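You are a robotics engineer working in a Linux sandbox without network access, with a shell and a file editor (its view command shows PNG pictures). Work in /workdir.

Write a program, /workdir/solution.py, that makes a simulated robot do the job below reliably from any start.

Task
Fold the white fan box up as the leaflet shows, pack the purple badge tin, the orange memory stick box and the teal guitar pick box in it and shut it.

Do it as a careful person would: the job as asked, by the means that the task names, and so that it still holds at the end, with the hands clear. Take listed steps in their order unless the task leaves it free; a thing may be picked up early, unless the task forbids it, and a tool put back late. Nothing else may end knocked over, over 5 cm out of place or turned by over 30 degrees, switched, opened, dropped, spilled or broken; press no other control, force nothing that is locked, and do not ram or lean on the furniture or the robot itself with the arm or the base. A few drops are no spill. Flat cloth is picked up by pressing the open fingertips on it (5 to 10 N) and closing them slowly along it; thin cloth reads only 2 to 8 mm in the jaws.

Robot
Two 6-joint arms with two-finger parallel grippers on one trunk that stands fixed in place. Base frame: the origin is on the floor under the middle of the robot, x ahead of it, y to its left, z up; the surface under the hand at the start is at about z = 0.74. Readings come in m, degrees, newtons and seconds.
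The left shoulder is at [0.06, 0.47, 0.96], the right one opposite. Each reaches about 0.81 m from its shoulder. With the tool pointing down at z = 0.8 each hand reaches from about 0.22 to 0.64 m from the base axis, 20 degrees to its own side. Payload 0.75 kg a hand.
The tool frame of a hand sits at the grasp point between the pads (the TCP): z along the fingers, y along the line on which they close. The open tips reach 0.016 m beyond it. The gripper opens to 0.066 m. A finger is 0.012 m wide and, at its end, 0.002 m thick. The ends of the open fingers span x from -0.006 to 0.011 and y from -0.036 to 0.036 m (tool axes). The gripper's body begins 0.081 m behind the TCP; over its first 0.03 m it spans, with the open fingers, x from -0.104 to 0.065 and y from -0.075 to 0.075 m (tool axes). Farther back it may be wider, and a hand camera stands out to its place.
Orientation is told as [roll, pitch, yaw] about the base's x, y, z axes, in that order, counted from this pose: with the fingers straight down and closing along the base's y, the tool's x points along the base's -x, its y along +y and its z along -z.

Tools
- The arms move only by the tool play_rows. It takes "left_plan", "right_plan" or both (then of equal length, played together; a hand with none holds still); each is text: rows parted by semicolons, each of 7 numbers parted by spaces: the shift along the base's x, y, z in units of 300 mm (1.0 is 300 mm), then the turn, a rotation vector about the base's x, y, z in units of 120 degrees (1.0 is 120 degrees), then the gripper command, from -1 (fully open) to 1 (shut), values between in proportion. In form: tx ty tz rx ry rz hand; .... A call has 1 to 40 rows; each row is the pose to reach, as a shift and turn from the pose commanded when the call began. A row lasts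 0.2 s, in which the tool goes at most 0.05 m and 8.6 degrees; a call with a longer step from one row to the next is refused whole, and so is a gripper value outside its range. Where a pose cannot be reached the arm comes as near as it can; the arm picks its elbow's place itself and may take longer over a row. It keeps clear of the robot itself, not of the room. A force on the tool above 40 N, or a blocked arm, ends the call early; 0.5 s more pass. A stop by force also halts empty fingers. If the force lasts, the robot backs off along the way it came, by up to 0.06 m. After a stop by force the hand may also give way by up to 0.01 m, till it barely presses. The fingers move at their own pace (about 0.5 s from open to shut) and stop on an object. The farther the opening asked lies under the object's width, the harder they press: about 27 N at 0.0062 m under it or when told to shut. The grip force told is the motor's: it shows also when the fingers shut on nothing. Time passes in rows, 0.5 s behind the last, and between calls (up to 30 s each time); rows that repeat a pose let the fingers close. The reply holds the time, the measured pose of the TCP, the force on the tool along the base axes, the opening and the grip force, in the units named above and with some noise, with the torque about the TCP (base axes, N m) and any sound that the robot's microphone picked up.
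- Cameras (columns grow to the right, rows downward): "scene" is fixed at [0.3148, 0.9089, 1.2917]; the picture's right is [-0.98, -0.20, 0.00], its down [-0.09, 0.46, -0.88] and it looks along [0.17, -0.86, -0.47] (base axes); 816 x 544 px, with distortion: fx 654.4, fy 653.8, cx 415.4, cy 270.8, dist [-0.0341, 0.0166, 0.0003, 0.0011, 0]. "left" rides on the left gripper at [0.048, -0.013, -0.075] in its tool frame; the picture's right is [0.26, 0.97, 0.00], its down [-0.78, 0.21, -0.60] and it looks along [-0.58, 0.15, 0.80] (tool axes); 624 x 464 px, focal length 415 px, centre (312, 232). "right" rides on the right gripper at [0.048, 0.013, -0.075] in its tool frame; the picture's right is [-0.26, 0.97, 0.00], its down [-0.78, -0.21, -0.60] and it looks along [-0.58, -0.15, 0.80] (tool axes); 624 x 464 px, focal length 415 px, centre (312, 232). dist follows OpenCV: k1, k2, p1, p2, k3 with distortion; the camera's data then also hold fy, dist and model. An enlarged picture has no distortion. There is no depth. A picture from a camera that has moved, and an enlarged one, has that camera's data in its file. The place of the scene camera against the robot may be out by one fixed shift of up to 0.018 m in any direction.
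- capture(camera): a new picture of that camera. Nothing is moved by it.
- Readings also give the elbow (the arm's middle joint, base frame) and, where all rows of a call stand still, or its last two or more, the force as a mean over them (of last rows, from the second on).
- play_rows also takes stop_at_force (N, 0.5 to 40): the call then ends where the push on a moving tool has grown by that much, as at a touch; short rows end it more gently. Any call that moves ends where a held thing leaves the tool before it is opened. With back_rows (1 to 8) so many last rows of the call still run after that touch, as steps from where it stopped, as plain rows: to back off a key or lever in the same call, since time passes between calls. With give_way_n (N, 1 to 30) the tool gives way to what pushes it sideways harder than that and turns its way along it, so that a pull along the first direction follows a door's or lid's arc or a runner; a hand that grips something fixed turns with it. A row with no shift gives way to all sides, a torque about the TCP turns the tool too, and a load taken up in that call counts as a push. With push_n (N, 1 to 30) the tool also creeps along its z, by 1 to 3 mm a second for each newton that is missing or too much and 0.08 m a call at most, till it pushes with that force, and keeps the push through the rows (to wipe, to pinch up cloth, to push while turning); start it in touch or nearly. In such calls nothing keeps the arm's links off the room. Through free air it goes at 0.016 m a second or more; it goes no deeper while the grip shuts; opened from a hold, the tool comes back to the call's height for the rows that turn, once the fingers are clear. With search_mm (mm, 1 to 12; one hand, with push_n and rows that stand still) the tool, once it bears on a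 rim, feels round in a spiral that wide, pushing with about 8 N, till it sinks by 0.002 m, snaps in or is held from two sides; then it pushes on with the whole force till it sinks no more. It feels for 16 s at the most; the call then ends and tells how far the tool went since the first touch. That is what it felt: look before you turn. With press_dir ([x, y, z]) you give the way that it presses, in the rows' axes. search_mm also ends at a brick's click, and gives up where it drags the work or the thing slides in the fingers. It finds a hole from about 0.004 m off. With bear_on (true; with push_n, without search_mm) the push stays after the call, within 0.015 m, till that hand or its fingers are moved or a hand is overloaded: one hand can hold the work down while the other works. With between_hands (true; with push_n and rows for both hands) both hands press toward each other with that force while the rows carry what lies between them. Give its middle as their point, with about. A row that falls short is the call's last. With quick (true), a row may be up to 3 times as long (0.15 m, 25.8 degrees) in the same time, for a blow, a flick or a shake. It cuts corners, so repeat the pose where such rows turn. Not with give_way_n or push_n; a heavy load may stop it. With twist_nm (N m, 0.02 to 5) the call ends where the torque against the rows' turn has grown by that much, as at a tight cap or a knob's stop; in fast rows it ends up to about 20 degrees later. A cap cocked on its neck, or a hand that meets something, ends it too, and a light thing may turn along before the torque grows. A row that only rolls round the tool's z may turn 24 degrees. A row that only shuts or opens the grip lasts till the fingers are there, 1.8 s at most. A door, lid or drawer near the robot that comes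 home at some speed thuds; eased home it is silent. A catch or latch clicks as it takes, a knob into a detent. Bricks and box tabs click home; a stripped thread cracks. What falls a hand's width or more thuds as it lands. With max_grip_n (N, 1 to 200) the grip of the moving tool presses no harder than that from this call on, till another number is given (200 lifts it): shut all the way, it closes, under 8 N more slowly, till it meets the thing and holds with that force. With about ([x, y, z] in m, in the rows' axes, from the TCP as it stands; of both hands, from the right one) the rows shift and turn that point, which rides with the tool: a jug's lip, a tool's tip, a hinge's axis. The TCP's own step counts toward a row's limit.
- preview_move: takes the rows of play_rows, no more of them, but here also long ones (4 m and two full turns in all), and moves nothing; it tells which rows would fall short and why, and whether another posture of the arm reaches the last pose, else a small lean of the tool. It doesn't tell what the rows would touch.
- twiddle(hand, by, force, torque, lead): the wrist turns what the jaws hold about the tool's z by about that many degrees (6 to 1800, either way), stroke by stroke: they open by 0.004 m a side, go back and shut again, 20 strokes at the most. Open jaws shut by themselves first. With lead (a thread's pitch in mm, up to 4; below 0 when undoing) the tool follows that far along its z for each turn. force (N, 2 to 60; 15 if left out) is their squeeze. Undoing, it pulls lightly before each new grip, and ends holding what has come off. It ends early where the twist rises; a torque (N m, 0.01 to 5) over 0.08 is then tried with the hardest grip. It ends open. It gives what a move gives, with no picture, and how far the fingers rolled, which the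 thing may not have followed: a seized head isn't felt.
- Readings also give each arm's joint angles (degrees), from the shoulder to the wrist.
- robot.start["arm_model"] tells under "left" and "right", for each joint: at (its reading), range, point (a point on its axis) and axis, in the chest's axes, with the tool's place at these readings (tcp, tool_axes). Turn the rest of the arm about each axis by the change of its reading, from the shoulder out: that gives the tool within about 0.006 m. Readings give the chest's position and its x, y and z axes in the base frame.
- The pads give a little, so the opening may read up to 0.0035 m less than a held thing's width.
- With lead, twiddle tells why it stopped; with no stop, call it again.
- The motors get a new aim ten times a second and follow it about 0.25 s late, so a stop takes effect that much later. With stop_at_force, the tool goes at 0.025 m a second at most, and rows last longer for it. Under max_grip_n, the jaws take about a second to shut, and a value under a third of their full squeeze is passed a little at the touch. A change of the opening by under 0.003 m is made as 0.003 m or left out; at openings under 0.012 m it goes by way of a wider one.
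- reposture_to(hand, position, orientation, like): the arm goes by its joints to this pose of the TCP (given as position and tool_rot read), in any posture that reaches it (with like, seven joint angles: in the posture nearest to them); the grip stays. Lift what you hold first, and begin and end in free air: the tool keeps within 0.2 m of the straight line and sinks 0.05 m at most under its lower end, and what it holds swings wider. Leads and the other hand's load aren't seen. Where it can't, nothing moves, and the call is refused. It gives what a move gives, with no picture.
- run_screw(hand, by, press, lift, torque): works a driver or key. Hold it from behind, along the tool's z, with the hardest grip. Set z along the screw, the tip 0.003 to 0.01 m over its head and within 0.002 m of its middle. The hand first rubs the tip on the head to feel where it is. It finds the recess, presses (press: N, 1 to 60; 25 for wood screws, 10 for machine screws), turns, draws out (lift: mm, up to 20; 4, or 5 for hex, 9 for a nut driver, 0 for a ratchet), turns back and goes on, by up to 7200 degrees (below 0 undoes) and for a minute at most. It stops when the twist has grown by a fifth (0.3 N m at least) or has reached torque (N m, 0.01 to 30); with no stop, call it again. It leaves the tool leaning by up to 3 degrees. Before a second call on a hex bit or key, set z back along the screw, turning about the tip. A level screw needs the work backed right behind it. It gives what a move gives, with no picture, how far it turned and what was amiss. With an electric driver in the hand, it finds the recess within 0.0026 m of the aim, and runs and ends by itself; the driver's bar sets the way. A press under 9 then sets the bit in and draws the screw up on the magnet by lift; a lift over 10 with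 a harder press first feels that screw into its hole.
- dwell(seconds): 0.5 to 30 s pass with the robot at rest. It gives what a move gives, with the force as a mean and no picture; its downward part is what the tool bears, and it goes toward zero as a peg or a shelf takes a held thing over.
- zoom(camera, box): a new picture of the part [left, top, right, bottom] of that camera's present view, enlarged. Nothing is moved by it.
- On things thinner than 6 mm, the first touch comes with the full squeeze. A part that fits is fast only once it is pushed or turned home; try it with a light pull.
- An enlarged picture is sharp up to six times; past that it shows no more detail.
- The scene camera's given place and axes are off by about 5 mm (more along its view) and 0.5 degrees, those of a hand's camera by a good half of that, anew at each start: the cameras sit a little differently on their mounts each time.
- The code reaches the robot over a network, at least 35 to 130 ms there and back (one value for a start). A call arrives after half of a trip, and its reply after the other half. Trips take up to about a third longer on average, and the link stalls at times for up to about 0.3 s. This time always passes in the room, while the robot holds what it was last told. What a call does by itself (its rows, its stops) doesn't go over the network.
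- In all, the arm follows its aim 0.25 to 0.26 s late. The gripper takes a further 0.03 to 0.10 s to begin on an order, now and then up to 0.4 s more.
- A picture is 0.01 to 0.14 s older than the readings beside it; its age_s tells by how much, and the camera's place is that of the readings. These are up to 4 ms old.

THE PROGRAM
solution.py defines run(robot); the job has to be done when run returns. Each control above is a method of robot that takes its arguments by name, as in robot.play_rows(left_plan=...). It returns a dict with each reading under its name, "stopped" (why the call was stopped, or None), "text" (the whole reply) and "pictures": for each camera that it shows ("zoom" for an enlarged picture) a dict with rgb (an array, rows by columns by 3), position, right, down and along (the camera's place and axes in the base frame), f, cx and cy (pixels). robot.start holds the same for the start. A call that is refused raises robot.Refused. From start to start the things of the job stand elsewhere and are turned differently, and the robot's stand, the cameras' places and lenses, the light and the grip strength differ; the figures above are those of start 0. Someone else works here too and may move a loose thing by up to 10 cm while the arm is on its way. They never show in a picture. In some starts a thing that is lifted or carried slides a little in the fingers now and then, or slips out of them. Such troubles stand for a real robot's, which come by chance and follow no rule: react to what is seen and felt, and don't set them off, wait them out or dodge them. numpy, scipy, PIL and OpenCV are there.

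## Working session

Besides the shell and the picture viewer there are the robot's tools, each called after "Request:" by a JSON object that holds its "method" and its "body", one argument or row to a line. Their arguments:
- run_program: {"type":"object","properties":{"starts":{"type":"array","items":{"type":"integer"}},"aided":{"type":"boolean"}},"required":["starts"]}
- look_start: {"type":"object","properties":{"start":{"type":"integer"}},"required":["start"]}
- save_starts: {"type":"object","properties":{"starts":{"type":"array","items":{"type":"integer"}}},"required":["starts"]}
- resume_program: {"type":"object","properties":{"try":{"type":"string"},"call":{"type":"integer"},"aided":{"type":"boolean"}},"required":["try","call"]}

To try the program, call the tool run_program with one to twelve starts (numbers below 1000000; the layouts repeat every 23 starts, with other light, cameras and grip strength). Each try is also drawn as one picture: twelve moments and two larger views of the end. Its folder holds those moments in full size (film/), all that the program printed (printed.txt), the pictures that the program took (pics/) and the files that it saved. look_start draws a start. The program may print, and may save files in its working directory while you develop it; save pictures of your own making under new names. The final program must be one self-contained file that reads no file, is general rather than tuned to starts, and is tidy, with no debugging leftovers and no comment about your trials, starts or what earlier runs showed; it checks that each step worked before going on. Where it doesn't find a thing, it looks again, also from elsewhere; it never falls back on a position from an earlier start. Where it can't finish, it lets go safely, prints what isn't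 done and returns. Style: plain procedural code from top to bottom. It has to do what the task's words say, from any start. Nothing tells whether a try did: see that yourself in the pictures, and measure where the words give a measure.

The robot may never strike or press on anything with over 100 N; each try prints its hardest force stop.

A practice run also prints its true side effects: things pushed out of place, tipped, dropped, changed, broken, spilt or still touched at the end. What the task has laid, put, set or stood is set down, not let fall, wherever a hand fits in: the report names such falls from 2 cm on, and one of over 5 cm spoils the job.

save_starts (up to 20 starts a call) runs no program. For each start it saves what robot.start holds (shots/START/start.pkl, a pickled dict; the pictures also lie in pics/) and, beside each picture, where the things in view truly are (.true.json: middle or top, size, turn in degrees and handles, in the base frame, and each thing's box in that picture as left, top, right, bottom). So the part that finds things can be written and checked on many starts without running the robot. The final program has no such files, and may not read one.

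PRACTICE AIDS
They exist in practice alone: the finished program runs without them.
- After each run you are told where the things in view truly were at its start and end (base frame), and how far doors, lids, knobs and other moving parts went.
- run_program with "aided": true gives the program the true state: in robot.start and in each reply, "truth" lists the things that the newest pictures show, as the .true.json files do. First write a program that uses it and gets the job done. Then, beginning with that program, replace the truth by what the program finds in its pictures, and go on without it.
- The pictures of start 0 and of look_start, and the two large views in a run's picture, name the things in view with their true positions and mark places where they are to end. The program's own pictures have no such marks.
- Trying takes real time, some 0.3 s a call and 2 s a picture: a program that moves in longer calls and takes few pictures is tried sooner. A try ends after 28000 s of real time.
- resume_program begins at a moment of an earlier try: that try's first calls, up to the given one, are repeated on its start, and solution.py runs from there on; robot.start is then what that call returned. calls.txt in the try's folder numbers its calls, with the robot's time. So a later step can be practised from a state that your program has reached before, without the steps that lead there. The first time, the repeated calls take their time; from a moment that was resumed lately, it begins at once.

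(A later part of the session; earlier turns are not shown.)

```bash
cd /workdir && cat src/b_card.py src/c_cal.py
```

```text
# ---------------------------------------------------------------- the box as a model
# Box frame: origin on the table under the middle of the floor panel, u to the box's right,
# v towards the lid, z up. Outlines are those of the flat blank, in mm.
THICK = 0.003
DIM = {'side':131.7,'sv': 66.4, 'eu0': 89.5, 'eu1': 129.8, 'fe': 124.6, 'fc': 104.2, 'ec': 119.8, 'be': 118.1, 'bc': 98.0, 'wall': 86.9, 'top': 83.9, 'iw': 81.0, 'iv': 164.3, 'lid': 82.8, 'lv': 242.3, 'wu': 119.2, 'w0': 119.9, 'w1': 159.7, 'w2': 221.0, 'w3': 235.1, 'wa': 122.4, 'wb': 91.8, 'wc': 133.2, 'wd': 103.8, 't0': 77.4, 't1': 65.7, 'tv': 278.7}


def make_panels(d):
    """name: (parent, hinge point, hinge axis, outline, indices of the outline's creased sides)"""
    def both(pts):
        return pts + [(-u, v) for u, v in pts[::-1]]
    panels = {
        'floor': (None, (0, 0), (1, 0), both([(86.5, -69), (86.5, 69)]), (0, 1, 2, 3)),
        'front': ('floor', (0, -69), (-1, 0), both([(d['wall'], -114), (d['wall'], -69)]), (1, 3)),
        'top': ('front', (0, -114), (-1, 0), both([(d['top'], -121), (d['top'], -114)]), (1, 3)),
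        'inner': ('top', (0, -121), (-1, 0), both([(d['iw'], -d['iv']), (d['top'], -121)]), (1,)),
        'back': ('floor', (0, 69), (1, 0), both([(d['wall'], 69), (d['wall'], 114.2)]), (1, 3)),
        'lid': ('back', (0, 114.2), (1, 0), both([(d['lid'], 114.2), (d['lid'], d['lv'])]), (0, 1, 2, 3)),
        'tuck': ('lid', (0, d['lv']), (1, 0), both([(d['t0'], d['lv']), (d['t1'], d['tv'])]), (3,))}
    for name, s in (('L', -1), ('R', 1)):
        def flip(pts):
            return [(s * u, v) for u, v in pts]
        panels['side' + name] = ('floor', (s * 86.5, 0), (0, -s), flip(
            [(86.5, -d['sv']), (d['side'], -d['sv']), (d['side'], d['sv']), (86.5, d['sv'])]), (0, 2, 3))
        panels['front_ear' + name] = ('side' + name, (0, -65.8), (-1, 0), flip(
            [(d['eu0'], -d['fe']), (d['ec'], -d['fe']), (d['eu1'], -d['fc']), (d['eu1'], -65.8), (d['eu0'], -65.8)]), (3,))
        panels['back_ear' + name] = ('side' + name, (0, 65.8), (1, 0), flip(
            [(d['eu0'], d['be']), (d['ec'], d['be']), (d['eu1'], d['bc']), (d['eu1'], 65.8), (d['eu0'], 65.8)]), (3,))
        panels['wing' + name] = ('lid', (s * 82.3, 0), (0, -s), flip(
            [(d['lid'], d['w0']), (d['wb'], d['wa']), (d['wd'], d['wc']), (d['wu'], d['w1']), (d['wu'], d['w2']),
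             (d['lid'], d['w3'])]), (5,))
    return panels


PANELS = make_panels(DIM)


def panel_poses(angles):
    """Pose of every panel (flat coordinates to box frame) for these crease angles."""
    out = {}
    for name, (parent, point, axis, _, _) in PANELS.items():
        p = np.r_[np.array(point) / 1000, THICK / 2]
        R = rot(np.r_[axis, 0], angles.get(name, 0.0))
        out[name] = (out[parent] if parent else np.eye(4)) @ pose(p - R @ p, R)
    return out


def prism(outline):
    """Half-spaces (n, c) with n.x <= c of a panel: its cut sides, then its upper and lower face."""
    a = np.array(outline, float) / 1000
    e = np.roll(a, -1, 0) - a
    n = np.column_stack([e[:, 1], -e[:, 0]]) / np.linalg.norm(e, axis=1)[:, None]
    n *= np.sign(((a - a.mean(0)) * n).sum(1))[:, None]
    return (np.vstack([np.column_stack([n, 0 * n[:, 0]]), UP, -UP]), np.r_[(n * a).sum(1), THICK, 0.0])


def cast(eye, rays, normals, offsets):
    """Where rays enter a convex body: distance (inf for a miss) and index of the face."""
    along = rays @ normals.T
    with np.errstate(divide='ignore', invalid='ignore'):
        t = (offsets - normals @ eye) / along
    enter = np.where(along < 0, t, -np.inf)
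    near, far = enter.max(1), np.where(along > 0, t, np.inf).min(1)
    return np.where((near < far) & (near > 0), near, np.inf), enter.argmax(1)


def finger_points(gap, s):
    """Corners of one finger in the tool frame; s is the side it is on."""
    rings = ((.016, .0065, 0, .002), (-.034, .025, .004, .024), (-.049, .030, .006, .028), (-.085, .022, .007, .028))
    return np.array([(x * w + .0025 - .002 * s, s * (gap / 2 + y), z) for z, w, y0, y1 in rings for x in (-1, 1) for y in (y0, y1)])


def camera_pose(pic):
    return pose(pic['position'], exp(log(np.column_stack([pic['right'], pic['down'], pic['along']]))))


def project(pic, C, X):
    """Pixels and depths of points X for a camera at pose C."""
    q = (X - C[:3, 3]) @ C[:3, :3]
    z = np.maximum(q[:, 2], 1e-4)
    return np.column_stack([q[:, 0] / z * pic['f'] + pic['cx'], q[:, 1] / z * pic['f'] + pic['cy']]), q[:, 2]


def pixel_rays(pic, C, px):
    return np.column_stack([(px[:, 0] - pic['cx']) / pic['f'], (px[:, 1] - pic['cy']) / pic['f'], np.ones(len(px))]) @ C[:3, :3].T


def edge_samples(spacing=.004):
    """Points along the panels' rims on both faces: panel, point, direction, side index, face height."""
    out = []
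    for i, (_, _, _, outline, _) in enumerate(PANELS.values()):
        a = np.array(outline, float) / 1000
        for k in range(len(a)):
            e = a[(k + 1) % len(a)] - a[k]
            n = max(1, int(np.linalg.norm(e) / spacing))
            for t in (np.arange(n) + .5) / n:
                out += [np.r_[i, a[k] + e * t, z, e / np.linalg.norm(e), 0, k] for z in (0, THICK)]
    return np.array(out)


def what_is_seen(poses, eye, rays):
    """For each ray the depth, the panel hit (-1: none) and whether it is hit on a cut side."""
    depth, panel, cut = np.full(len(rays), np.inf), np.full(len(rays), -1), np.zeros(len(rays), bool)
    for i, (name, (_, _, _, outline, creases)) in enumerate(PANELS.items()):
        T = poses[name]
        t, face = cast(T[:3, :3].T @ (eye - T[:3, 3]), rays @ T[:3, :3], *prism(outline))
        nearer = t < depth
        depth[nearer], panel[nearer] = t[nearer], i
        cut[nearer] = ((face < len(outline)) & ~np.isin(face, creases))[nearer]
    return depth, panel, cut


def visible_edges(pic, C, angles, samples):
    """The model's rim points that show as card against a cut edge (kind 0) or against the table (kind 1)."""
    poses = panel_poses(angles)
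    T = np.array(list(poses.values()))[samples[:, 0].astype(int)]
    X = np.einsum('nij,nj->ni', T[:, :3, :3], samples[:, 1:4]) + T[:, :3, 3]
    px, z = project(pic, C, X)
    tangent = project(pic, C, X + 1e-4 * np.einsum('nij,nj->ni', T[:, :3, :3], samples[:, 4:7]))[0] - px
    normal = tangent[:, ::-1] * [1, -1] / (np.linalg.norm(tangent, axis=1)[:, None] + 1e-12)
    h, w = pic['rgb'].shape[:2]
    keep = (z > .02) & (px[:, 0] > 3) & (px[:, 0] < w - 4) & (px[:, 1] > 3) & (px[:, 1] < h - 4)
    samples, X, px, z, normal = samples[keep], X[keep], px[keep], z[keep], normal[keep]
    da, pa, ca = what_is_seen(poses, C[:3, 3], pixel_rays(pic, C, px + 1.3 * normal))
    db, pb, cb = what_is_seen(poses, C[:3, 3], pixel_rays(pic, C, px - 1.3 * normal))
    white_a, white_b = (pa >= 0) & ~ca, (pb >= 0) & ~cb
    own = ((pa == samples[:, 0]) | (pb == samples[:, 0])) & (np.minimum(da, db) > z - .004)
    edge = what_is_seen(poses, C[:3, 3], pixel_rays(pic, C, px))[0] > z - .0012
    keep = own & edge & (white_a != white_b)
    normal[white_a] *= -1
    kind = np.where(ca | cb, 0, 1)
    return samples[keep], normal[keep], kind[keep]


def channels(pic):
    """Log brightness and greenness of a picture, kept with it."""
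    if 'channels' not in pic:
        rgb = cv2.GaussianBlur(pic['rgb'].astype(np.float32), (0, 0), .7)
        pic['channels'] = np.log(rgb.mean(2) + 25), np.log(rgb + 12) @ np.float32([-.5, 1, -.5])
    return pic['channels']


def profiles(image, px, normal, reach):
    s = np.arange(-reach, reach + .01, .5)
    at = (px[:, None] + s[None, :, None] * normal[:, None]).astype(np.float32)
    return cv2.remap(image, at[..., 0], at[..., 1], cv2.INTER_LINEAR, borderMode=cv2.BORDER_REPLICATE), s


def edge_response(pic, px, normal, kind, reach):
    """How much each place along the normals looks like the expected edge (0 to about 1)."""
    light, green = channels(pic)
    l, s = profiles(light, px, normal, reach + 2)
    g, _ = profiles(green, px, normal, reach + 2)
    hidden, _ = profiles(pic['hidden'], px, normal, reach + 2)
    dark, greener = l[:, :-8] - l[:, 8:], g[:, 8:] - g[:, :-8]
    fine = np.where(kind[:, None] == 0, l[:, 3:-5] - l[:, 5:-3], (g[:, 5:-3] - g[:, 3:-5]) * 2.5 + .5 * (l[:, 3:-5] - l[:, 5:-3]))
    strength = np.where(kind[:, None] == 0, dark / .7, np.maximum(greener / .13, (dark - .5) / .7))
    strength = np.clip(strength, 0, 1) * (hidden[:, 4:-4] < .01) * np.clip((.125 - g[:, :-8]) / .06, 0, 1)
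    return strength, fine, s[4:-4]


def find_edges(pic, px, normal, kind, reach):
    """Offset along each normal of the best edge nearby, and its strength."""
    strength, fine, s = edge_response(pic, px, normal, kind, reach)
    peak = np.zeros(fine.shape, bool)
    peak[:, 1:-1] = (fine[:, 1:-1] >= fine[:, :-2]) & (fine[:, 1:-1] > fine[:, 2:])
    score = strength * peak * np.exp(-.5 * (s / (.8 * reach)) ** 2) * np.sqrt(np.clip(fine / .3, 0, 1))
    k = np.clip(score.argmax(1), 1, len(s) - 2)
    i = np.arange(len(k))
    a, b, c = fine[i, k - 1], fine[i, k], fine[i, k + 1]
    return s[k] + .25 * np.clip((a - c) / np.minimum(a - 2 * b + c, -1e-6), -1, 1), strength[i, k] * (score[i, k] > .05)


def model_points(samples, angles):
    T = np.array(list(panel_poses(angles).values()))[samples[:, 0].astype(int)]
    return np.einsum('nij,nj->ni', T[:, :3, :3], samples[:, 1:4]) + T[:, :3, 3]


# ---------------------------------------------------------------- fitting the model to pictures

BOX = {'pose': None, 'angles': {}}
SAMPLES = edge_samples()
SLACK = np.array([.0007] * 3 + [.0025] * 3)  # how far a single picture's camera may be from where it is reckoned
SEEN = {'scene': np.zeros(6), 'left': np.zeros(6), 'right': np.zeros(6)}


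def shifted(x):
    return pose(x[:3], exp(x[3:]))


def hide_body(mask, pic, C, points):
    """Mark the convex hull of these points, as far as it lies ahead of the camera."""
    local = apply(inv(C), points)
    ahead, behind = local[local[:, 2] > .01], local[local[:, 2] <= .01]
    if len(ahead) and len(behind):
        t = (ahead[:, None, 2] - .01) / (ahead[:, None, 2] - behind[None, :, 2])
        ahead = np.vstack([ahead, (ahead[:, None] + t[..., None] * (behind[None] - ahead[:, None])).reshape(-1, 3)])
    if len(ahead) > 2:
        cv2.fillConvexPoly(mask, cv2.convexHull(project(pic, np.eye(4), ahead)[0].astype(np.int32)), 1)


def corners(x, y, z):
    return np.array([(a, b, c) for a in x for b in y for c in z], float)


def arm_bodies(h, q, gap):
    """The arm as clouds of points whose hulls cover it: two fingers, then the rest."""
    T, _, points = chain(h, q)
    hand = [finger_points(gap, -1), finger_points(gap, 1), corners((-.03, .03), (-.075, .075), (-.11, -.081)),
            corners((.03, .067), (-.027, .027), (-.105, -.07)), corners((-.106, 0), (-.025, .025), (-.15, -.1)),
            corners((-.035, .035), (-.03, .03), (-.22, -.1))]
    cube = corners(*[(-.03, .03)] * 3)
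    return [apply(T, b) for b in hand] + [np.vstack([points[a] + cube, points[b] + cube]) for a, b in ((4, 2), (2, 0))]


def view_pose(view, offset=None, mount=None):
    """Where the camera of a picture truly was."""
    cam = view['camera']
    mount = SEEN[cam] if mount is None else mount
    if cam == 'scene':
        return camera_pose(view) @ shifted(mount)
    return fk(cam, view['q'] + (ARM[cam]['offset'] if offset is None else offset)) @ view['mount'] @ shifted(mount)


def as_view(pic, cam):
    """A picture with what is needed to place it, and with the robot's own parts marked."""
    view = dict(pic, camera=cam, trim=np.eye(4), slack=1)
    if cam != 'scene':
        view['q'] = read_joints(cam)
        view['mount'] = inv(fk(cam, view['q'])) @ camera_pose(pic)
    C, mask = view_pose(view), np.zeros(pic['rgb'].shape[:2], np.uint8)
    for h in HANDS:
        for body in arm_bodies(h, joints(h), opening(h))[:2 if h == cam else None]:
            hide_body(mask, view, C, body)
    black = (cv2.GaussianBlur(pic['rgb'].max(2), (0, 0), 1) < 70).astype(np.uint8)
    black = cv2.morphologyEx(black, cv2.MORPH_OPEN, np.ones((17, 17), np.uint8)) & cv2.dilate(mask, np.ones((61, 61), np.uint8))
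    view['hidden'] = cv2.dilate(mask | black, np.ones((13, 13), np.uint8)).astype(np.float32)
    VIEWS.append((view, dict(BOX['angles']), BOX['pose'], STATE['reply'].get('truth')))  # DEV
    return view


def look(cam):
    return as_view(STATE['robot'].capture(camera=cam)['pictures'][cam], cam)


def look_from_afar(centre, radius):
    """An enlarged picture of the scene camera around a point."""
    pic = STATE['scene']
    (at,), (depth,) = project(pic, camera_pose(pic) @ shifted(SEEN['scene']), np.array([centre]))
    size = np.array(pic['rgb'].shape[1::-1])
    half = np.minimum(np.array([1, size[1] / size[0]]) * max(radius / depth * pic['f'], size[0] / 12), size / 2)
    at = np.clip(at, half, size - half)
    box = [int(x) for x in np.r_[at - half, at + half]]
    return as_view(STATE['robot'].zoom(camera='scene', box=box)['pictures']['zoom'], 'scene')


def borne_by(creases):
    """Which of the rim points move with these creases."""
    moving = set(creases)
    for name, (parent, *_) in PANELS.items():
        if parent in moving:
            moving.add(name)
    return np.array([name in moving for name in PANELS])[SAMPLES[:, 0].astype(int)]


def fit(views, spread, reaches, leave_out=()):
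    """Fit the box to the edges in these pictures. spread names what may change, and by about how much:
    'box' (6 numbers), creases (degrees), a camera's mount or an arm's joint offsets. Returns the share of
    each panel's expected edge points that was found, and how many were expected."""
    blocks, sigma = {}, []
    for key, s in list(spread.items()) + [(i, SLACK * view['slack']) for i, view in enumerate(views)]:
        s = np.atleast_1d(s)
        blocks[key] = np.arange(len(sigma), len(sigma) + len(s))
        sigma += list(s)
    sigma = np.array(sigma, float)
    x = np.zeros(len(sigma))

    def part(x, key, size=6):
        return x[blocks[key]] if key in blocks else np.zeros(size)

    def angles_of(x):
        return {name: BOX['angles'].get(name, 0.0) + part(x, name, 1)[0] for name in PANELS}

    def eye(x, i):
        cam = views[i]['camera']
        offset = None if cam == 'scene' else ARM[cam]['offset'] + part(x, cam + ' joints')
        C = view_pose(views[i], offset, SEEN[cam] + part(x, cam))
        return inv(BOX['pose'] @ shifted(part(x, 'box'))) @ C @ views[i]['trim'] @ shifted(part(x, i))

    creases = [k for k in blocks if k in PANELS]
    for reach in reaches:
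        H, g = np.eye(len(x)), -x / sigma
        found, wanted = np.zeros(len(PANELS)), np.zeros(len(PANELS))
        angles = angles_of(x)
        for i, view in enumerate(views):
            C = eye(x, i)
            samples, normal, kind = visible_edges(view, C, angles, SAMPLES[~borne_by(leave_out)])
            X = model_points(samples, angles)
            px, depth = project(view, C, X)
            free = view['hidden'][px[:, 1].astype(int), px[:, 0].astype(int)] == 0
            if free.sum() < 3:
                continue
            samples, normal, kind, X, px, depth = (a[free] for a in (samples, normal, kind, X, px, depth))
            per_mm = view['f'] / depth / 1000
            span = np.clip(reach * np.median(per_mm), 2.5, 130)
            d, strength = find_edges(view, px, normal, kind, np.round(span))
            np.add.at(wanted, samples[:, 0].astype(int), 1)
            np.add.at(found, samples[:, 0].astype(int), (strength > .4) & (np.abs(d) < np.maximum(1.5, per_mm)))
            J = np.zeros((len(d), len(x)))
            for key in [k for k in ('box', view['camera'], view['camera'] + ' joints', i) if k in blocks] + creases:
                for j in blocks[key]:
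                    y = x.copy()
                    y[j] += sigma[j] * 1e-3
                    moved = project(view, C, model_points(samples, angles_of(y))) if key in PANELS else project(view, eye(y, i), X)
                    J[:, j] = ((moved[0] - px) * normal).sum(1) * 1e3
            weight = (strength > .4) / (1 + (4 * d / span) ** 2) / (span / 2) ** 2
            H += J.T @ (J * weight[:, None])
            g += J.T @ (weight * d)
        x += sigma * np.linalg.solve(H, g)
    BOX['angles'] = angles_of(x)
    BOX['pose'] = BOX['pose'] @ shifted(part(x, 'box'))
    for cam in SEEN:
        SEEN[cam] = SEEN[cam] + part(x, cam)
    for h in HANDS:
        ARM[h]['offset'] = ARM[h]['offset'] + part(x, h + ' joints')
        ARM[h]['q'] = ARM[h]['q'] + part(x, h + ' joints')
    for i, view in enumerate(views):
        view['trim'] = view['trim'] @ shifted(part(x, i))
    doubt = sigma * np.sqrt(np.diag(np.linalg.inv(H)))
    return dict(share=found.sum() / max(wanted.sum(), 1), found=dict(zip(PANELS, found)), wanted=dict(zip(PANELS, wanted)),
                doubt={key: doubt[j] for key, j in blocks.items()})




def agreement(views, angles, samples):
    """How well the pictures bear out the edges of these rim points: each one found counts for, each one missed against."""
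    total = 0.0
    for view in views:
        C = inv(BOX['pose']) @ view_pose(view) @ view['trim']
        seen, normal, kind = visible_edges(view, C, angles, samples)
        px, depth = project(view, C, model_points(seen, angles))
        free = view['hidden'][px[:, 1].astype(int), px[:, 0].astype(int)] == 0
        if free.any():
            reach = np.round(max(.002 * view['f'] / np.median(depth), 2.5))
            d, strength = find_edges(view, px[free], normal[free], kind[free], reach)
            total += (np.minimum(strength / .6, 1) * (1 - .5 * (d / reach) ** 2) - .25).sum()
    return total


def sweep(views, name, low, high):
    """Set a crease to the angle between low and high that fits the pictures best."""
    angles = np.arange(low, high + 1, 2.5)
    scores = [agreement(views, {**BOX['angles'], name: a}, SAMPLES[borne_by([name])]) for a in angles]
    BOX['angles'][name] = angles[np.argmax(scores)]
    return max(scores)


def search(view, reach, turn):
    """Move the model, by up to this far and this many degrees, to where it best covers white card with green table around."""
    rgb = cv2.blur(np.log(view['rgb'].astype(np.float32) + 12), (3, 3))
    green = np.clip((rgb @ np.float32([-.5, 1, -.5]) - .04) / .04, 0, 1)
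    grey = (1 - green) * (np.ptp(rgb, axis=2) < .36) * (rgb[..., 1] > np.log(70))
    card = grey * np.where(rgb[..., 1] > np.median(rgb[..., 1][green > .5]) - .1, 1, .6)
    looks = np.pad(np.where(view['hidden'] > 0, .7, [card, .7 * (1 - card) + .3 * green]), ((0, 0), (1, 1), (1, 1)), constant_values=.7)
    C = inv(BOX['pose']) @ view_pose(view)
    grid = np.mgrid[-.2:.2:.012, -.22:.34:.012, :1].reshape(3, -1).T
    poses = panel_poses(BOX['angles'])
    inside = np.vstack([apply(poses[name], grid[(grid @ prism(p[3])[0][:-2].T < prism(p[3])[1][:-2]).all(1)]) for name, p in PANELS.items()])
    covered = what_is_seen(poses, C[:3, 3], grid - C[:3, 3])[1] >= 0
    around = grid[~covered & (np.linalg.norm(grid[:, None] - grid[covered][None], axis=2).min(1) < .03)]
    points, which = np.vstack([inside[::3], around]), np.r_[np.zeros(len(inside[::3]), int), np.ones(len(around), int)]
    steps = np.arange(-reach, reach, .01)
    shifts = np.array([(x, y, 0) for x in steps for y in steps])
    best = -1, None
    for yaw in np.arange(-turn, turn + 1, 4):
        px = project(view, C, (shifts[:, None] + points @ rot(UP, yaw).T).reshape(-1, 3))[0]
        px = np.clip(px + 1.5, 0, np.array(looks.shape[:0:-1]) - 1).astype(int).reshape(len(shifts), -1, 2)
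        score = cv2.GaussianBlur(looks[which, px[..., 1], px[..., 0]].mean(1).reshape(len(steps), -1), (0, 0), .8)
        if score.max() > best[0]:
            best = score.max(), pose(shifts[score.argmax()], rot(UP, yaw))
    BOX['pose'] = BOX['pose'] @ best[1]
    return best[0]
# ---------------------------------------------------------------- looking

ON_TABLE = np.array([1, 1, .01, .002, .002, 6])
MOUNT_DOUBT = [.003] * 3 + [.005] * 3


def place(x, y, yaw):
    return pose([x, y, TABLE - .0005], rot(UP, yaw))


def park(h):
    travel(h, postures(h, pose([.3, .35 if h == 'left' else -.35, 1.05], DOWN))[0], OPEN)


def viewing_posture(h, target, distance, tilt, towards, spin):
    """Joint angles with which the hand's camera looks at a point from this far, tilted towards a heading."""
    R = rot([-sin(towards), cos(towards), 0], -tilt) @ rot(UP, spin) @ DOWN
    ray = unit([-.45, .1 if h == 'left' else -.1, .9])
    T = pose(target - R @ (np.array([.048, 0, -.075]) + ray * distance), R)
    if T[2, 3] < TABLE + .09 or (R @ ray)[2] > -.6:
        return None
    return next((q for q in postures(h, T) if q[4] > 0 and abs(q[3]) < 80 and joint_room(h, q) > 5), None)


def overview(h, target, distance=.27, aside=0):
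    """A picture of the hand's camera from above a point, taken with its wrist turned as little as possible, or by aside."""
    for tilt in (0, 15, 30, 45):
        options = [viewing_posture(h, target, distance, tilt, heading(target - shoulder(h)), spin) for spin in range(0, 360, 15)]
        options = [q for q in options if q is not None]
        if options:
            travel(h, min(options, key=lambda q: np.abs(q - ARM[h]['q'] - [0, 0, 0, 0, 0, aside]).sum()), OPEN)
            return look(h)
    raise Stuck('the %s camera gets no view' % h)


def find_blank():
    """Search the table for the flat blank: with the scene camera, and failing that with the left hand's."""
    for spot in (None, (.42, .2), (.42, .4), (.42, 0)):
        BOX.update(pose=place(*(spot or (.42, .2)), 0), angles=dict.fromkeys(PANELS, 0.0))
        view = look_from_afar(BOX['pose'][:3, 3], .55) if spot is None else overview('left', BOX['pose'][:3, 3], .42)
        view['slack'] = 12
        score = search(view, .27, 180)
        share = fit([view], {'box': ON_TABLE * .01}, (20, 14, 10, 6, 4, 2, 1.5))['share']
        print('blank', spot, score, share)  # DEV
        if score > .76 and share > .6:
            return
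    raise Stuck('the flat box was not found')


def calibration_postures(h, area, count):
    """Very different postures in which the hand's camera sees this stretch of the blank."""
    rng = np.random.default_rng(1)
    options = [viewing_posture(h, apply(BOX['pose'], [rng.uniform(-.06, .06), rng.uniform(*area), 0]), rng.uniform(.22, .36),
                               rng.uniform(0, 45), rng.uniform(0, 360), rng.uniform(0, 360)) for _ in range(600)]
    options = [q for q in options if q is not None]
    if len(options) < count:
        raise Stuck('the %s camera gets no view' % h)
    chosen = [min(options, key=lambda q: np.abs(q - ARM[h]['q']).sum())]
    while len(chosen) < count:
        chosen.append(max(options, key=lambda q: min(np.linalg.norm((q - c) * [2, 1, 1, 1.5, 1.5, .7]) for c in chosen)))
    return chosen


def calibrate(h, area, count=8):
    """Look at the card from several postures and work out the arm's joint offsets and its camera's place.
    The left arm's first joint is taken as true; the right arm is fitted to the box as the left has seen it."""
    chosen, believed, views = calibration_postures(h, area, count), BOX['pose'], []
    while chosen:
        travel(h, chosen.pop(int(np.argmin([np.abs(q - ARM[h]['q']).max() for q in chosen]))), OPEN, .08)
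        views.append(look(h))
    doubt = np.array([.01 if h == 'left' else 1.5, .8, .8, 2.5, 1.5, 2])
    rng = np.random.default_rng(0)
    for attempt in range(12):
        offset = rng.normal(size=6) * doubt * (attempt > 0)
        ARM[h].update(q=ARM[h]['q'] - ARM[h]['offset'] + offset, offset=offset)
        SEEN[h], BOX['pose'] = np.zeros(6), believed
        fit([dict(view) for view in views], {'box': ON_TABLE * (.02 if h == 'left' else .001), h + ' joints': 1.5 * doubt},
            (70, 60, 50, 40, 30, 22, 16, 12, 8))
        r = fit([dict(view) for view in views], {'box': ON_TABLE * .003, h + ' joints': doubt, h: MOUNT_DOUBT}, (8, 5, 3, 2, 1.5, 1, 1))
        print(h, '%.2f' % r['share'], ARM[h]['offset'], r['doubt'][h + ' joints'], SEEN[h] * 1000)  # DEV
        if r['share'] > .62:
            return
    BOX['pose'] = believed
    raise Moved


def calibrate_scene():
    """Work out how the scene camera sits, from the blank whose place is known."""
    known = BOX['pose']
    view = look_from_afar(apply(known, [0, .05, 0]), .32)
    search(view, .07, 4)
    SEEN['scene'] = np.r_[camera_pose(view)[:3, :3].T @ (known[:3, 3] - BOX['pose'][:3, 3]), 0, 0, 0]
    BOX['pose'] = known
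    r = fit([view], {'scene': [.03] * 3 + [.01] * 3}, (20, 14, 10, 6, 4, 2, 1.5, 1))
    print('scene %.2f' % r['share'], SEEN['scene'] * 1000)  # DEV


def survey(guesses=(), u=0.0, v=0.0, h='left', searching=False):
    """Look at the box around u, v with a hand's camera and the scene camera, and bring the model up to date.
    guesses lists the creases that may have changed, each with its least and greatest angle."""
    names, before = [name for name, _, _ in guesses], BOX['pose']
    for attempt in range(4):
        target = apply(BOX['pose'], [u, v, .02])
        views = [dict(overview(h, target, .27 + .05 * attempt, 70 * (attempt > 1)), slack=2),
                 dict(look_from_afar(target, .34 if attempt or searching else .24), slack=5)]
        if attempt or searching:
            search(views[attempt < 2], .14, 48)
        first = fit(views, {'box': ON_TABLE * .008}, (14, 10, 6, 4, 2.5, 1.5), names)['share']
        if first > .5:
            break
        print('LOST %.2f' % first)  # DEV
        BOX['pose'] = before
    else:
        raise Stuck('the box was lost from sight')
    scores = [sweep(views, *guess) for guess in guesses]
    spread = {name: 3 if name in names else 1 for name, angle in BOX['angles'].items() if angle or name in names}
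    r = fit(views, {'box': ON_TABLE * .002, **spread}, (3, 2, 1.5, 1))
    compare('  sv %.2f %.2f %s' % (first, r['share'], np.round(scores)), names)  # DEV
    return views


def refresh(h):
    """Take the box's place from the hand's camera, close up."""
    before = BOX['pose']
    r = fit([look(h)], {'box': ON_TABLE * .004}, (8, 5, 3, 2, 1))
    print('r%.2f/%.0f' % (r['share'], 1000 * apart(before, BOX['pose'])[0]), end=' ')  # DEV
    if r['share'] < .3 and sum(r['wanted'].values()) > 25:
        BOX['pose'] = before
        raise Moved
```

```bash
cd /workdir && cat src/d_fold.py
```

```text
# ---------------------------------------------------------------- folding

EDGES = {'sideL': ('sideL', -131.7, 0), 'sideR': ('sideR', 131.7, 0), 'wingL': ('wingL', -119.2, 0), 'wingR': ('wingR', 119.2, 0),
         'inner': ('inner', 0, -164.3), 'front': ('top', 0, -121), 'tuck': ('tuck', 0, 278.7)}


LID_LINE = -.025  # where along the box both hands work on the lid


def crease_frame(name, along=0.0):
    """On the underside of the parent panel at a crease: x towards the flap, y along the crease, z to the inside."""
    parent, point, axis, _, _ = PANELS[name]
    y = -np.r_[axis, 0.0]
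    place = np.r_[point, 0] / 1000 + np.abs(y) * along
    return BOX['pose'] @ panel_poses({**BOX['angles'], 'top': 0})[parent] @ pose(place, np.column_stack([np.cross(y, UP), y, UP]))


def across(x, z, lean, gap, side, finger=-1):
    """Tool pose in a crease frame, closing across the crease and leaning inwards, with the tip of the inner (-1)
    or outer (1) finger at x, z."""
    closing = np.array([cos(lean), 0, sin(lean)])
    R = axes([sin(lean), 0, -cos(lean)], side * closing)
    return pose(np.array([x, 0, z]) - finger * closing * gap / 2 - R @ [.0025, 0, TIP], R)


def path(h, frame, steps):
    """A plan through (pose in the frame, opening) steps."""
    plan = []
    for T, gap in steps:
        plan += line(h, [frame @ T], gap, .012, 7.5, plan[-1][0] if plan else None)
    return plan


def follow(h, frame, steps, **options):
    return play({h: path(h, frame, steps)}, **options)


def flap_gap(angle, length, anchor, lean):
    """Opening at which the outer finger touches a flap at this angle while the inner tip stands on its anchor."""
    turn = angle - lean
    to_hinge = np.array([anchor, -THICK / 2])
    if turn > 90:
        return (THICK / 2 + to_hinge @ [sin(angle), -cos(angle)]) / sin(turn)
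    edge = to_hinge + length * np.array([cos(angle), sin(angle)]) + THICK / 2 * np.array([sin(angle), -cos(angle)])
    return edge @ [cos(lean), sin(lean)] - .09 * max(edge @ [-sin(lean), cos(lean)], 0)


def pinch_plan(start, goal, length, anchor, most):
    """A list of (flap angle, lean, opening) for a pinch whose inner tip stands this far from the crease."""
    first = -2.5 if start < 8 else 0
    angles = np.linspace(start, goal, int((goal - start) / 4) + 2)
    leans = np.linspace(first, most, 200)
    steps, lean = [], first
    for a in angles:
        # The edge keeps its place on the pad while it is lifted by friction; later it slides on the leaning finger.
        up_pad = length * sin(a - leans) - anchor * sin(leans)
        held = length * sin(start - first) - anchor * sin(first)
        lean = max(lean, leans[np.abs(up_pad - held).argmin()] if a < 90 else 0, most * np.clip((a - 70) / 45, -1, 1))
        if lean >= most and a - lean < 47 and steps and steps[-1][1] >= most:
            break
        gap = flap_gap(a, length, anchor, lean)
        if a - lean > 90 and (anchor * cos(lean) < length * cos(180 - a + lean) + .002 or anchor * sin(lean) / sin(a - lean) < .016):
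            break
        steps.append((a, lean, gap))
    return [s for i, s in enumerate(steps) if s[0] < 30 or (len(steps) - i) % 2]


def flap(name):
    """How steep and how long a flap is, from its crease to the edge that the outer finger takes."""
    panel, u, v = EDGES[name]
    edge = apply(inv(crease_frame(name)) @ BOX['pose'] @ panel_poses(BOX['angles'])[panel], [u / 1000, v / 1000, THICK / 2])
    return np.degrees(np.arctan2(edge[2] - THICK / 2, edge[0])), np.hypot(edge[2] - THICK / 2, edge[0])


def pinch_entry(name):
    """For a flap as it stands: its angle and length, the inner tip's distance from the crease, how much farther out the hand
    has to come down, and from which height."""
    start, length = flap(name)
    anchor = min(OPEN - .006 - length * cos(start), length - .003)
    if name != 'front':
        return start, length, anchor, .003, .02 + length * sin(start)
    x, z = roof_point(*(BOX['angles'][k] for k in ('front', 'top', 'inner')), .0433)
    return start, length, anchor, max(x + .009 - OPEN + anchor, .005), z + .02


def pinch(h, name, goal, along=0.0, most=38):
    """One fingertip holds the card down beside the crease, the other lifts the flap and bends it towards this angle."""
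    start, length, anchor, wide, height = pinch_entry(name)
    steps = pinch_plan(start, goal, length, anchor, most)
    first, (_, lean, last) = steps[0][1], steps[-1]
    frame = crease_frame(name, along)
    i, q, room = choose(h, [[frame @ across(wide - anchor, z, a, g, side) for z, a, g in ((height, first, OPEN), (0, first, OPEN), (0, lean, last))]
                            for side in (1, -1)])
    side = (1, -1)[i]
    travel(h, q, OPEN)
    refresh(h)
    start, length, anchor, wide, height = pinch_entry(name)
    steps = pinch_plan(start, goal, length, anchor, most)
    first, low = steps[0][1], .011 + max(wide - anchor, 0) * np.tan(np.radians(min(start, 45)))
    follow(h, crease_frame(name, along), [(across(wide - anchor, z, first, OPEN, side), OPEN) for z in (height - .01, low)]
           + [(across(-anchor, .01, first, OPEN, side), OPEN)])
    refresh(h)
    frame = crease_frame(name, along)
    tip = lambda: (0, -side * opening(h) / 2, TIP)  # DEV
    push = -(15 if start < 15 else 12) * UP - 3 * frame[:3, 0]
    follow(h, frame, [(across(-anchor, z, first - .5, OPEN, side), OPEN) for z in (.008, .004, THICK, THICK)], push=-8 * UP)
    deep = .011 if start < 50 else .006
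    follow(h, frame, [(across(-anchor, THICK, first, steps[0][2], side), steps[0][2] - deep)] * 5,
           max_grip_n=10 if start < 50 else 30, push=push)
    felt = opening(h), STATE['reply'][h + '_grip_force']  # DEV
    if start < 50 and abs(opening(h) - steps[0][2]) < .007:
        anchor += opening(h) + .001 - steps[0][2]
        steps = pinch_plan(start, goal, length, anchor, most)
    way = [(across(-anchor, THICK, lean, gap, side), gap - np.interp(lean, (10, 35), (deep, .007 if start < 8 else .0045)))
           for a, lean, gap in steps]
    done = follow(h, frame, way[1:] + way[-1:], push=push)
    say('%s %.0f>%.0f rm%.0f an%.0f (%.0f/%.0f)' % (SHORT[name], start, steps[-1][0], room, anchor * 1000, felt[0] * 1000, felt[1]), h, tip())  # DEV
    here = inv(frame) @ tool(h)
    lean, x = np.degrees(np.arcsin(here[0, 2])), apply(here, [0, -side * opening(h) / 2, TIP])[0]
    _, eased, gap = next(s for s in steps if s[0] > .6 * (steps[-1][0] - 12) - 8 or s is steps[-1])
    eased, gap = min(eased, lean), max(gap + .002, opening(h))
    way = [(lean + (eased - lean) * t, opening(h) + (gap - opening(h)) * t) for t in np.r_[0, 0, np.linspace(0, 1, 8)]]
    follow(h, frame, [(across(x, THICK, a, g, side), g) for a, g in way], push=-5 * UP * done)
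    if name == 'front':
        follow(h, frame, [(across(x + dx, z, a, OPEN, side), OPEN) for dx, z, a in ((0, THICK, eased), (0, .014, 0), (.012, .02, 0), (.012, .085, 0))])
    else:
        move(h, [aim(h)] * 2 + [aim(h) @ pose([0, 0, -.012]), aim(h) @ pose([0, 0, -.06])], min(opening(h) + .008, OPEN))


def slide(h, goal):
    """Press the open fingertips on the box's floor and draw it to this pose."""
    start = BOX['pose']

    def at(t, spin, z=THICK):
        return between(start, goal, t) @ pose([0, 0, z + TIP], rot(UP, spin) @ DOWN)
    spins = range(0, 360, 90)
    i, q, room = choose(h, [[at(0, s, .06), at(0, s), at(.5, s), at(1, s)] for s in spins])
    travel(h, q, OPEN)
    move(h, [at(0, spins[i], .01), at(0, spins[i])], step=.015)
    move(h, [at(t, spins[i]) for t in (0, 0, 0, .5, 1)], step=.015, turn=5, push=-8 * UP + 3 * unit(goal[:3, 3] - start[:3, 3]))
    say('slid', h)  # DEV
    move(h, [at(1, spins[i])] * 2 + [at(1, spins[i], .07)])
    BOX['pose'] = goal


def carry(h, goal):
    """Take the box by a side wall and slide it to this pose."""
    start = BOX['pose']
    grips = [pose([s * .0865, 0, .018 + TIP], rot(UP, spin) @ DOWN) for s in (-1, 1) for spin in (90, -90)]
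    i, q, room = choose(h, [[lifted(start @ G, .05)] + [between(start, goal, t) @ G for t in np.linspace(0, 1, 5)] for G in grips])
    travel(h, q, .04)
    refresh(h)
    start, G = BOX['pose'], grips[i]
    out = pose([np.sign(G[0, 3]) * .006, 0, 0])
    move(h, [start @ out @ G], step=.015)
    move(h, [start @ G] * 3, 0, max_grip_n=25)
    move(h, [between(start, goal, t) @ G for t in np.linspace(0, 1, 5)[1:]], step=.015, turn=5)
    move(h, [goal @ out @ G] * 2, .035)
    move(h, [lifted(aim(h), .06)])
    BOX['pose'] = goal
    say('carried rm%.0f' % room, h)  # DEV


def reaching(h, point, tilt, spin):
    """Tool pose with the fingertips at a point, tilted so that they point away from the shoulder."""
    R = rot(UP, heading(point - shoulder(h))) @ rot([0, 1, 0], -tilt) @ rot(UP, spin) @ DOWN
    return pose(point - R @ [.0025, 0, TIP], R)


def hold(h, u, v, tilt, spin=0, newtons=10):
    """Press the card on the table with the fingertips, and keep pressing."""
    T = reaching(h, apply(BOX['pose'], [u, v, THICK]), tilt, spin)
    _, q, room = choose(h, [[lifted(T, .04), T]])
    travel(h, q, .03)
    move(h, [lifted(T, .008), T], step=.01)
    move(h, [T] * 4, push=-newtons * UP)
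    say('hold room %.0f' % room, h)  # DEV


def let_go(h):
    move(h, [aim(h)] * 2 + [lifted(aim(h), .05)])


def fold_ear(h, name, goal):
    """Take an ear between the fingers and turn it about its crease."""
    parent, point, _, outline, _ = PANELS[name]
    right, back = np.sign(outline[0][0]), np.sign(point[1])

    def at(angle, side, up=0.0):
        ear = BOX['pose'] @ panel_poses({**BOX['angles'], parent: 86, name: angle})[name]
        R = axes([-right, 0, 0], [0, 0, side])
        return ear @ pose(np.array([right * (.114 + up), point[1] / 1000 + back * .036, THICK / 2]) - R @ [.0025, 0, TIP], R)
    start = BOX['angles'][name]
    angles = np.linspace(start, goal, int((goal - start) / 10) + 2)
    i, q, room = choose(h, [[at(start, side, .04)] + [at(a, side) for a in angles] for side in (1, -1)])
    side = (1, -1)[i]
    travel(h, q, .03, .06)
    refresh(h)
    move(h, [at(start, side)], step=.012)
    move(h, [at(start, side)] * 3, 0, max_grip_n=200)

    move(h, [at(a, side) for a in angles] + [at(goal, side)], turn=8)

    rest = .6 * (goal - 12)
    move(h, [at(a, side) for a in np.linspace(goal, rest, 6)], turn=8)
    move(h, [at(rest, side)] * 2 + [at(rest, side, .04)], .016)


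def roof_point(front, top, inner, down):
    """In the front crease's frame: a point on the outside of the inner wall, this far from its crease."""
    def way(a):
        return np.array([cos(a), sin(a)])
    return (np.array([0, THICK / 2]) + .045 * way(front) + .007 * way(front + top) + down * way(front + top + inner)
            + THICK / 2 * way(front + top + inner - 90))


def roll_plan():
    """Two lists of (inner tip's x, z, lean, opening) in the front crease's frame. The inner fingertip pushes the wall up by
    the inner wall's root; then, with the outer finger backing the wall, it folds the inner wall over and slides down inside."""
    rest = np.array([BOX['angles'][k] for k in ('front', 'top', 'inner')])
    upright = np.array([89, rest[1] + 7, rest[2] + 7])
    tips = [roof_point(*(rest + (upright - rest) * [t, t ** .3, t ** .3]), .007) for t in np.linspace(0, 1, 8)]
    raising = [(x, z, -40, .023) for x, z in [tips[0] + [.01, .01]] + tips]
    rolling = [(x, z, lean, (THICK / 2 + .001 - x) / cos(lean)) for x, z, lean in (
        (-.0135, .048, -39), (-.0145, .045, -37), (-.0155, .041, -32), (-.017, .036, -24), (-.0185, .03, -14), (-.02, .024, -4), (-.021, .018, 5))]
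    return raising, rolling


def roll_front(h):
    raising, rolling = roll_plan()
    x, z, lean, gap = raising[0]
    frame = crease_frame('front')
    i, q, room = choose(h, [[frame @ across(x + .015, z + .04, lean, gap, side)]
                            + [frame @ across(*s, side) for s in (raising + rolling)[::2]] for side in (1, -1)])
    side = (1, -1)[i]
    travel(h, q, gap)
    refresh(h)
    frame = crease_frame('front')
    tip = lambda: (0, -side * opening(h) / 2, TIP)  # DEV
    raising, rolling = ([(across(*s, side), s[3]) for s in steps] for steps in roll_plan())
    follow(h, frame, raising[:1], max_grip_n=200)
    follow(h, frame, raising[1:], push=-2 * frame[:3, 0] - 2 * UP)
    follow(h, frame, rolling[:3], push=-1 * frame[:3, 0] - 6 * UP)
    follow(h, frame, rolling[3:], push=-1 * frame[:3, 0] - 2 * UP)
    say('roll rm%.0f' % room, h, tip())  # DEV
    follow(h, frame, [(across(.002, .02, 5, max(gap, .01), side, 1), gap) for gap in np.r_[np.linspace(.022, .006, 8), 0, 0]])
    say('shut', h, tip())  # DEV
    for lean in (8, 11, 14, 17, 20, 23):
        follow(h, frame, [(across(-.0085, .018, lean, .011, side), 0)] * 2, push=-8 * UP)
        if 'click' in STATE['reply']['text']:
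            break
    say('twist %d' % lean, h, tip())  # DEV
    follow(h, frame, [(across(-.0085 - (gap - .012) / 2, z, a, gap, side), gap) for z, a, gap in
                      ((.018, lean + 4, .014), (.018, lean + 2, .018), (.019, 12, .024), (.02, 0, .04), (.02, 0, .06), (.09, 0, .06))])


def press_home(h):
    """Press on the top of the rolled wall, so that its tabs sink into their slots."""
    def at(z, spin):
        return BOX['pose'] @ pose([0, -.064, z + TIP], rot(UP, spin) @ DOWN) @ pose([-.0025, 0, 0])
    i, q, room = choose(h, [[at(.08, spin), at(.045, spin)] for spin in (90, -90)])
    travel(h, q, OPEN, .07)
    refresh(h)
    move(h, [at(z, (90, -90)[i]) for z in (.056, .052, .05)], step=.012)
    for newtons in (6, 13):
        move(h, [at(.048, (90, -90)[i])] * 4, push=-newtons * UP)
    say('home', h)  # DEV
    let_go(h)


def bend_strip(h, anchor=.003):
    """Crease the narrow strip between front wall and inner wall: one fingertip stands in its crease, the other turns it up."""
    reach, height = roof_point(0, BOX['angles']['top'], BOX['angles']['inner'], .0433) - [.045, 0]
    wide = min(reach + anchor + .012, OPEN)
    frame = crease_frame('top')
    i, q, room = choose(h, [[frame @ across(-anchor, z, lean, gap, side) for z, lean, gap in ((height + .015, 0, wide), (0, 0, wide), (0, 45, .003))]
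                            for side in (1, -1)])
    side = (1, -1)[i]
    tip = lambda: (0, -side * opening(h) / 2, TIP)  # DEV
    travel(h, q, wide)
    refresh(h)
    follow(h, crease_frame('top'), [(across(-anchor - .002, .01, 0, wide, side), wide)])
    refresh(h)
    frame = crease_frame('top')
    push = -14 * UP - 6 * frame[:3, 0]
    follow(h, frame, [(across(-anchor, z, 0, wide, side), wide) for z in (.008, .004, THICK, THICK)], push=-8 * UP)
    follow(h, frame, [(across(-anchor, THICK, 0, gap, side), gap - .003) for gap in np.r_[np.linspace(wide, .012, 12), .012]], push=push, max_grip_n=18)
    for leans in ((0, 5, 10), (15, 20, 25, 30), (35, 40, 45, 45)):
        follow(h, frame, [(across(-anchor, THICK, lean, np.interp(lean, (0, 45), (.011, .005)), side), 0) for lean in leans], push=push,
               max_grip_n=18 if leans[0] < 10 else 200)
    say('strip rm%.0f' % room, h, tip())  # DEV
    follow(h, frame, [(across(-anchor - .001, THICK, lean, gap, side), gap) for lean, gap in ((45, .008), (38, .014), (30, .02), (20, .026), (10, .032), (5, .036))], push=-4 * UP)
    move(h, [aim(h)] * 2 + [aim(h) @ pose([0, 0, -.07])])


def from_front(x, z, gap=0):
    """In the back crease's frame: the right hand's pose with its upper fingertip at x, z, and its opening."""
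    return across(x, z, 38, gap, -1, 1), gap


def steady():
    """Hold the box with the right hand: one fingertip on top of the front wall, the other before it."""
    way = [from_front(-.1335, z, .008) for z in (.1, .058, .053, .049)]
    _, q, room = choose('right', [[crease_frame('back', LID_LINE) @ T for T, _ in way]])
    travel('right', q, .008)
    refresh('right')
    frame = crease_frame('back', LID_LINE)
    follow('right', frame, way[1:])
    follow('right', frame, way[-1:] * 4, push=-8 * UP + .5 * frame[:3, 0])
    say('steady rm%.0f' % room, 'right')  # DEV


def lift_poses(goal, side, up=0.0):
    bent = BOX['angles']['tuck']
    tuck = BOX['pose'] @ panel_poses({**BOX['angles'], 'back': goal * .6, 'lid': goal * .4, 'tuck': bent - goal * .15})['tuck']
    return tuck @ pose([.04, .262 + up, THICK / 2], axes([0, -1, 0], [0, 0, side])) @ pose([-.0025, 0, -TIP])


def lift_lid(goal=88):
    """Take the lid up by its tuck, so that it stays raised and a finger gets behind it."""
    h, at = 'left', lift_poses
    angles = np.linspace(BOX['angles']['back'] + BOX['angles']['lid'], goal, 8)
    i, q, room = choose(h, [[at(angles[0], side, .04)] + [at(a, side) for a in angles] for side in (1, -1)])
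    side = (1, -1)[i]
    travel(h, q, .03, .07)
    refresh(h)
    move(h, [at(angles[0], side)], step=.012)
    move(h, [at(angles[0], side)] * 3, 0, max_grip_n=200)
    move(h, [at(a, side) for a in angles] + [at(goal, side)], step=.02)
    say('lifted rm%.0f gap %.0f' % (room, 1000 * body_gap(joints('left'), joints('right'))), h)  # DEV
    rest = .6 * (goal - 24)
    move(h, [at(a, side) for a in np.linspace(goal, rest, 5)], step=.02)
    move(h, [at(rest, side)] * 2 + [at(rest, side, .04)], .024)


def on_lid(back, lid, down, tuck=None):
    """In the back crease's frame: a point on the outside of the lid, or of the tuck, this far from the crease between them."""
    def way(a):
        return np.array([cos(a), sin(a)])
    corner = np.array([0, THICK / 2]) + .0452 * way(back) + .1281 * way(back + lid)
    slope = back + lid + (tuck or 0)
    return corner + (down if tuck else -down) * way(slope) + THICK / 2 * way(slope - 90)


def from_behind(lid, side, clear=0.0):
    """The left hand's pose and opening with one fingertip on the lid and the other behind the upright back wall."""
    x, z = on_lid(90, lid, .074)
    return across(x, z, -np.degrees(np.arccos((THICK / 2 + clear - x) / .062)), .062, side), .062


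def raising_plan(side):
    """The upper fingertip gets under the lid's end, pushes the lid upright, slides down it and presses the back wall home."""
    tips = []
    for back, lid in np.linspace((BOX['angles']['back'], BOX['angles']['lid']), (66, 24), 5):
        steep = max(back + lid, 60)
        tips.append(on_lid(back, lid, 0) - .02 * np.array([cos(steep), sin(steep)]))
    tips = [tips[0] + [.04, .007], tips[0] + [.008, -.006]] + tips + [on_lid(68, 24, .05), on_lid(70, 25, .074), on_lid(80, 35, .074)]
    return [(across(*tip, -55, .062, side), .062) for tip in tips] + [from_behind(lid, side, .005) for lid in (44, 50)]


def shut_lid():
    frame = crease_frame('back', LID_LINE)
    i, q, room = choose('left', [[frame @ T for T, _ in raising_plan(side) + [from_behind(90, side)]] for side in (1, -1)])
    side = (1, -1)[i]
    tip = lambda: (0, -side * opening('left') / 2, TIP)  # DEV
    travel('left', ik('left', lifted(fk('left', q), .06), q), .062, .16)
    refresh('left')
    frame = crease_frame('back', LID_LINE)
    back = frame[:3, 0]
    follow('left', frame, raising_plan(side), max_grip_n=200)
    say('lid rm%.0f side %d' % (room, side), 'left', tip())  # DEV
    follow('right', frame, [from_front(x, z, gap) for x, z, gap in ((-.1335, .049, .008), (-.1335, .05, .008), (-.138, .053, .008), (-.145, .05, 0), (-.143, .04, 0))])
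    follow('left', frame, [from_behind(lid, side, clear) for lid, clear in ((55, .004), (60, .002), (63, 0), (63, 0))], push=-UP - back)
    say('lid', 'left', tip())  # DEV
    bent = BOX['angles']['tuck']
    x, z = on_lid(90, 63, .023, bent)
    follow('right', frame, [from_front(*p) for p in ((-.16, .055), (x - .026, z - .002), (x - .008, z + .007))])
    say('at tuck', 'right')  # DEV
    follow('right', frame, [from_front(*on_lid(90, 63, .023, a)) for a in np.linspace(bent, 108, 7)], push=2 * back)
    say('turned', 'right')  # DEV
    lids = np.r_[np.linspace(63, 76.5, 7), 76.5]
    play({'left': path('left', frame, [from_behind(lid, side) for lid in lids]),
          'right': path('right', frame, [from_front(*on_lid(90, lid, .023, np.interp(lid, (70, 77), (108, 104)))) for lid in lids])},
         push={'left': -UP - back, 'right': 3 * back})
    say('in', 'right'); say('', 'left', tip())  # DEV
    follow('right', frame, [from_front(x, z) for x, z in ((-.13, .055), (-.145, .06), (-.15, .09))])
    follow('left', frame, [from_behind(lid, side, .003) for lid in (80, 84, 87, 88, 88)], push=-2 * UP)
    say('down', 'left', tip())  # DEV
    follow('left', frame, [from_behind(88, side, .004)] * 2 + [(pose([.01, 0, z]) @ from_behind(88, side)[0], .062) for z in (.01, .07)])
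```

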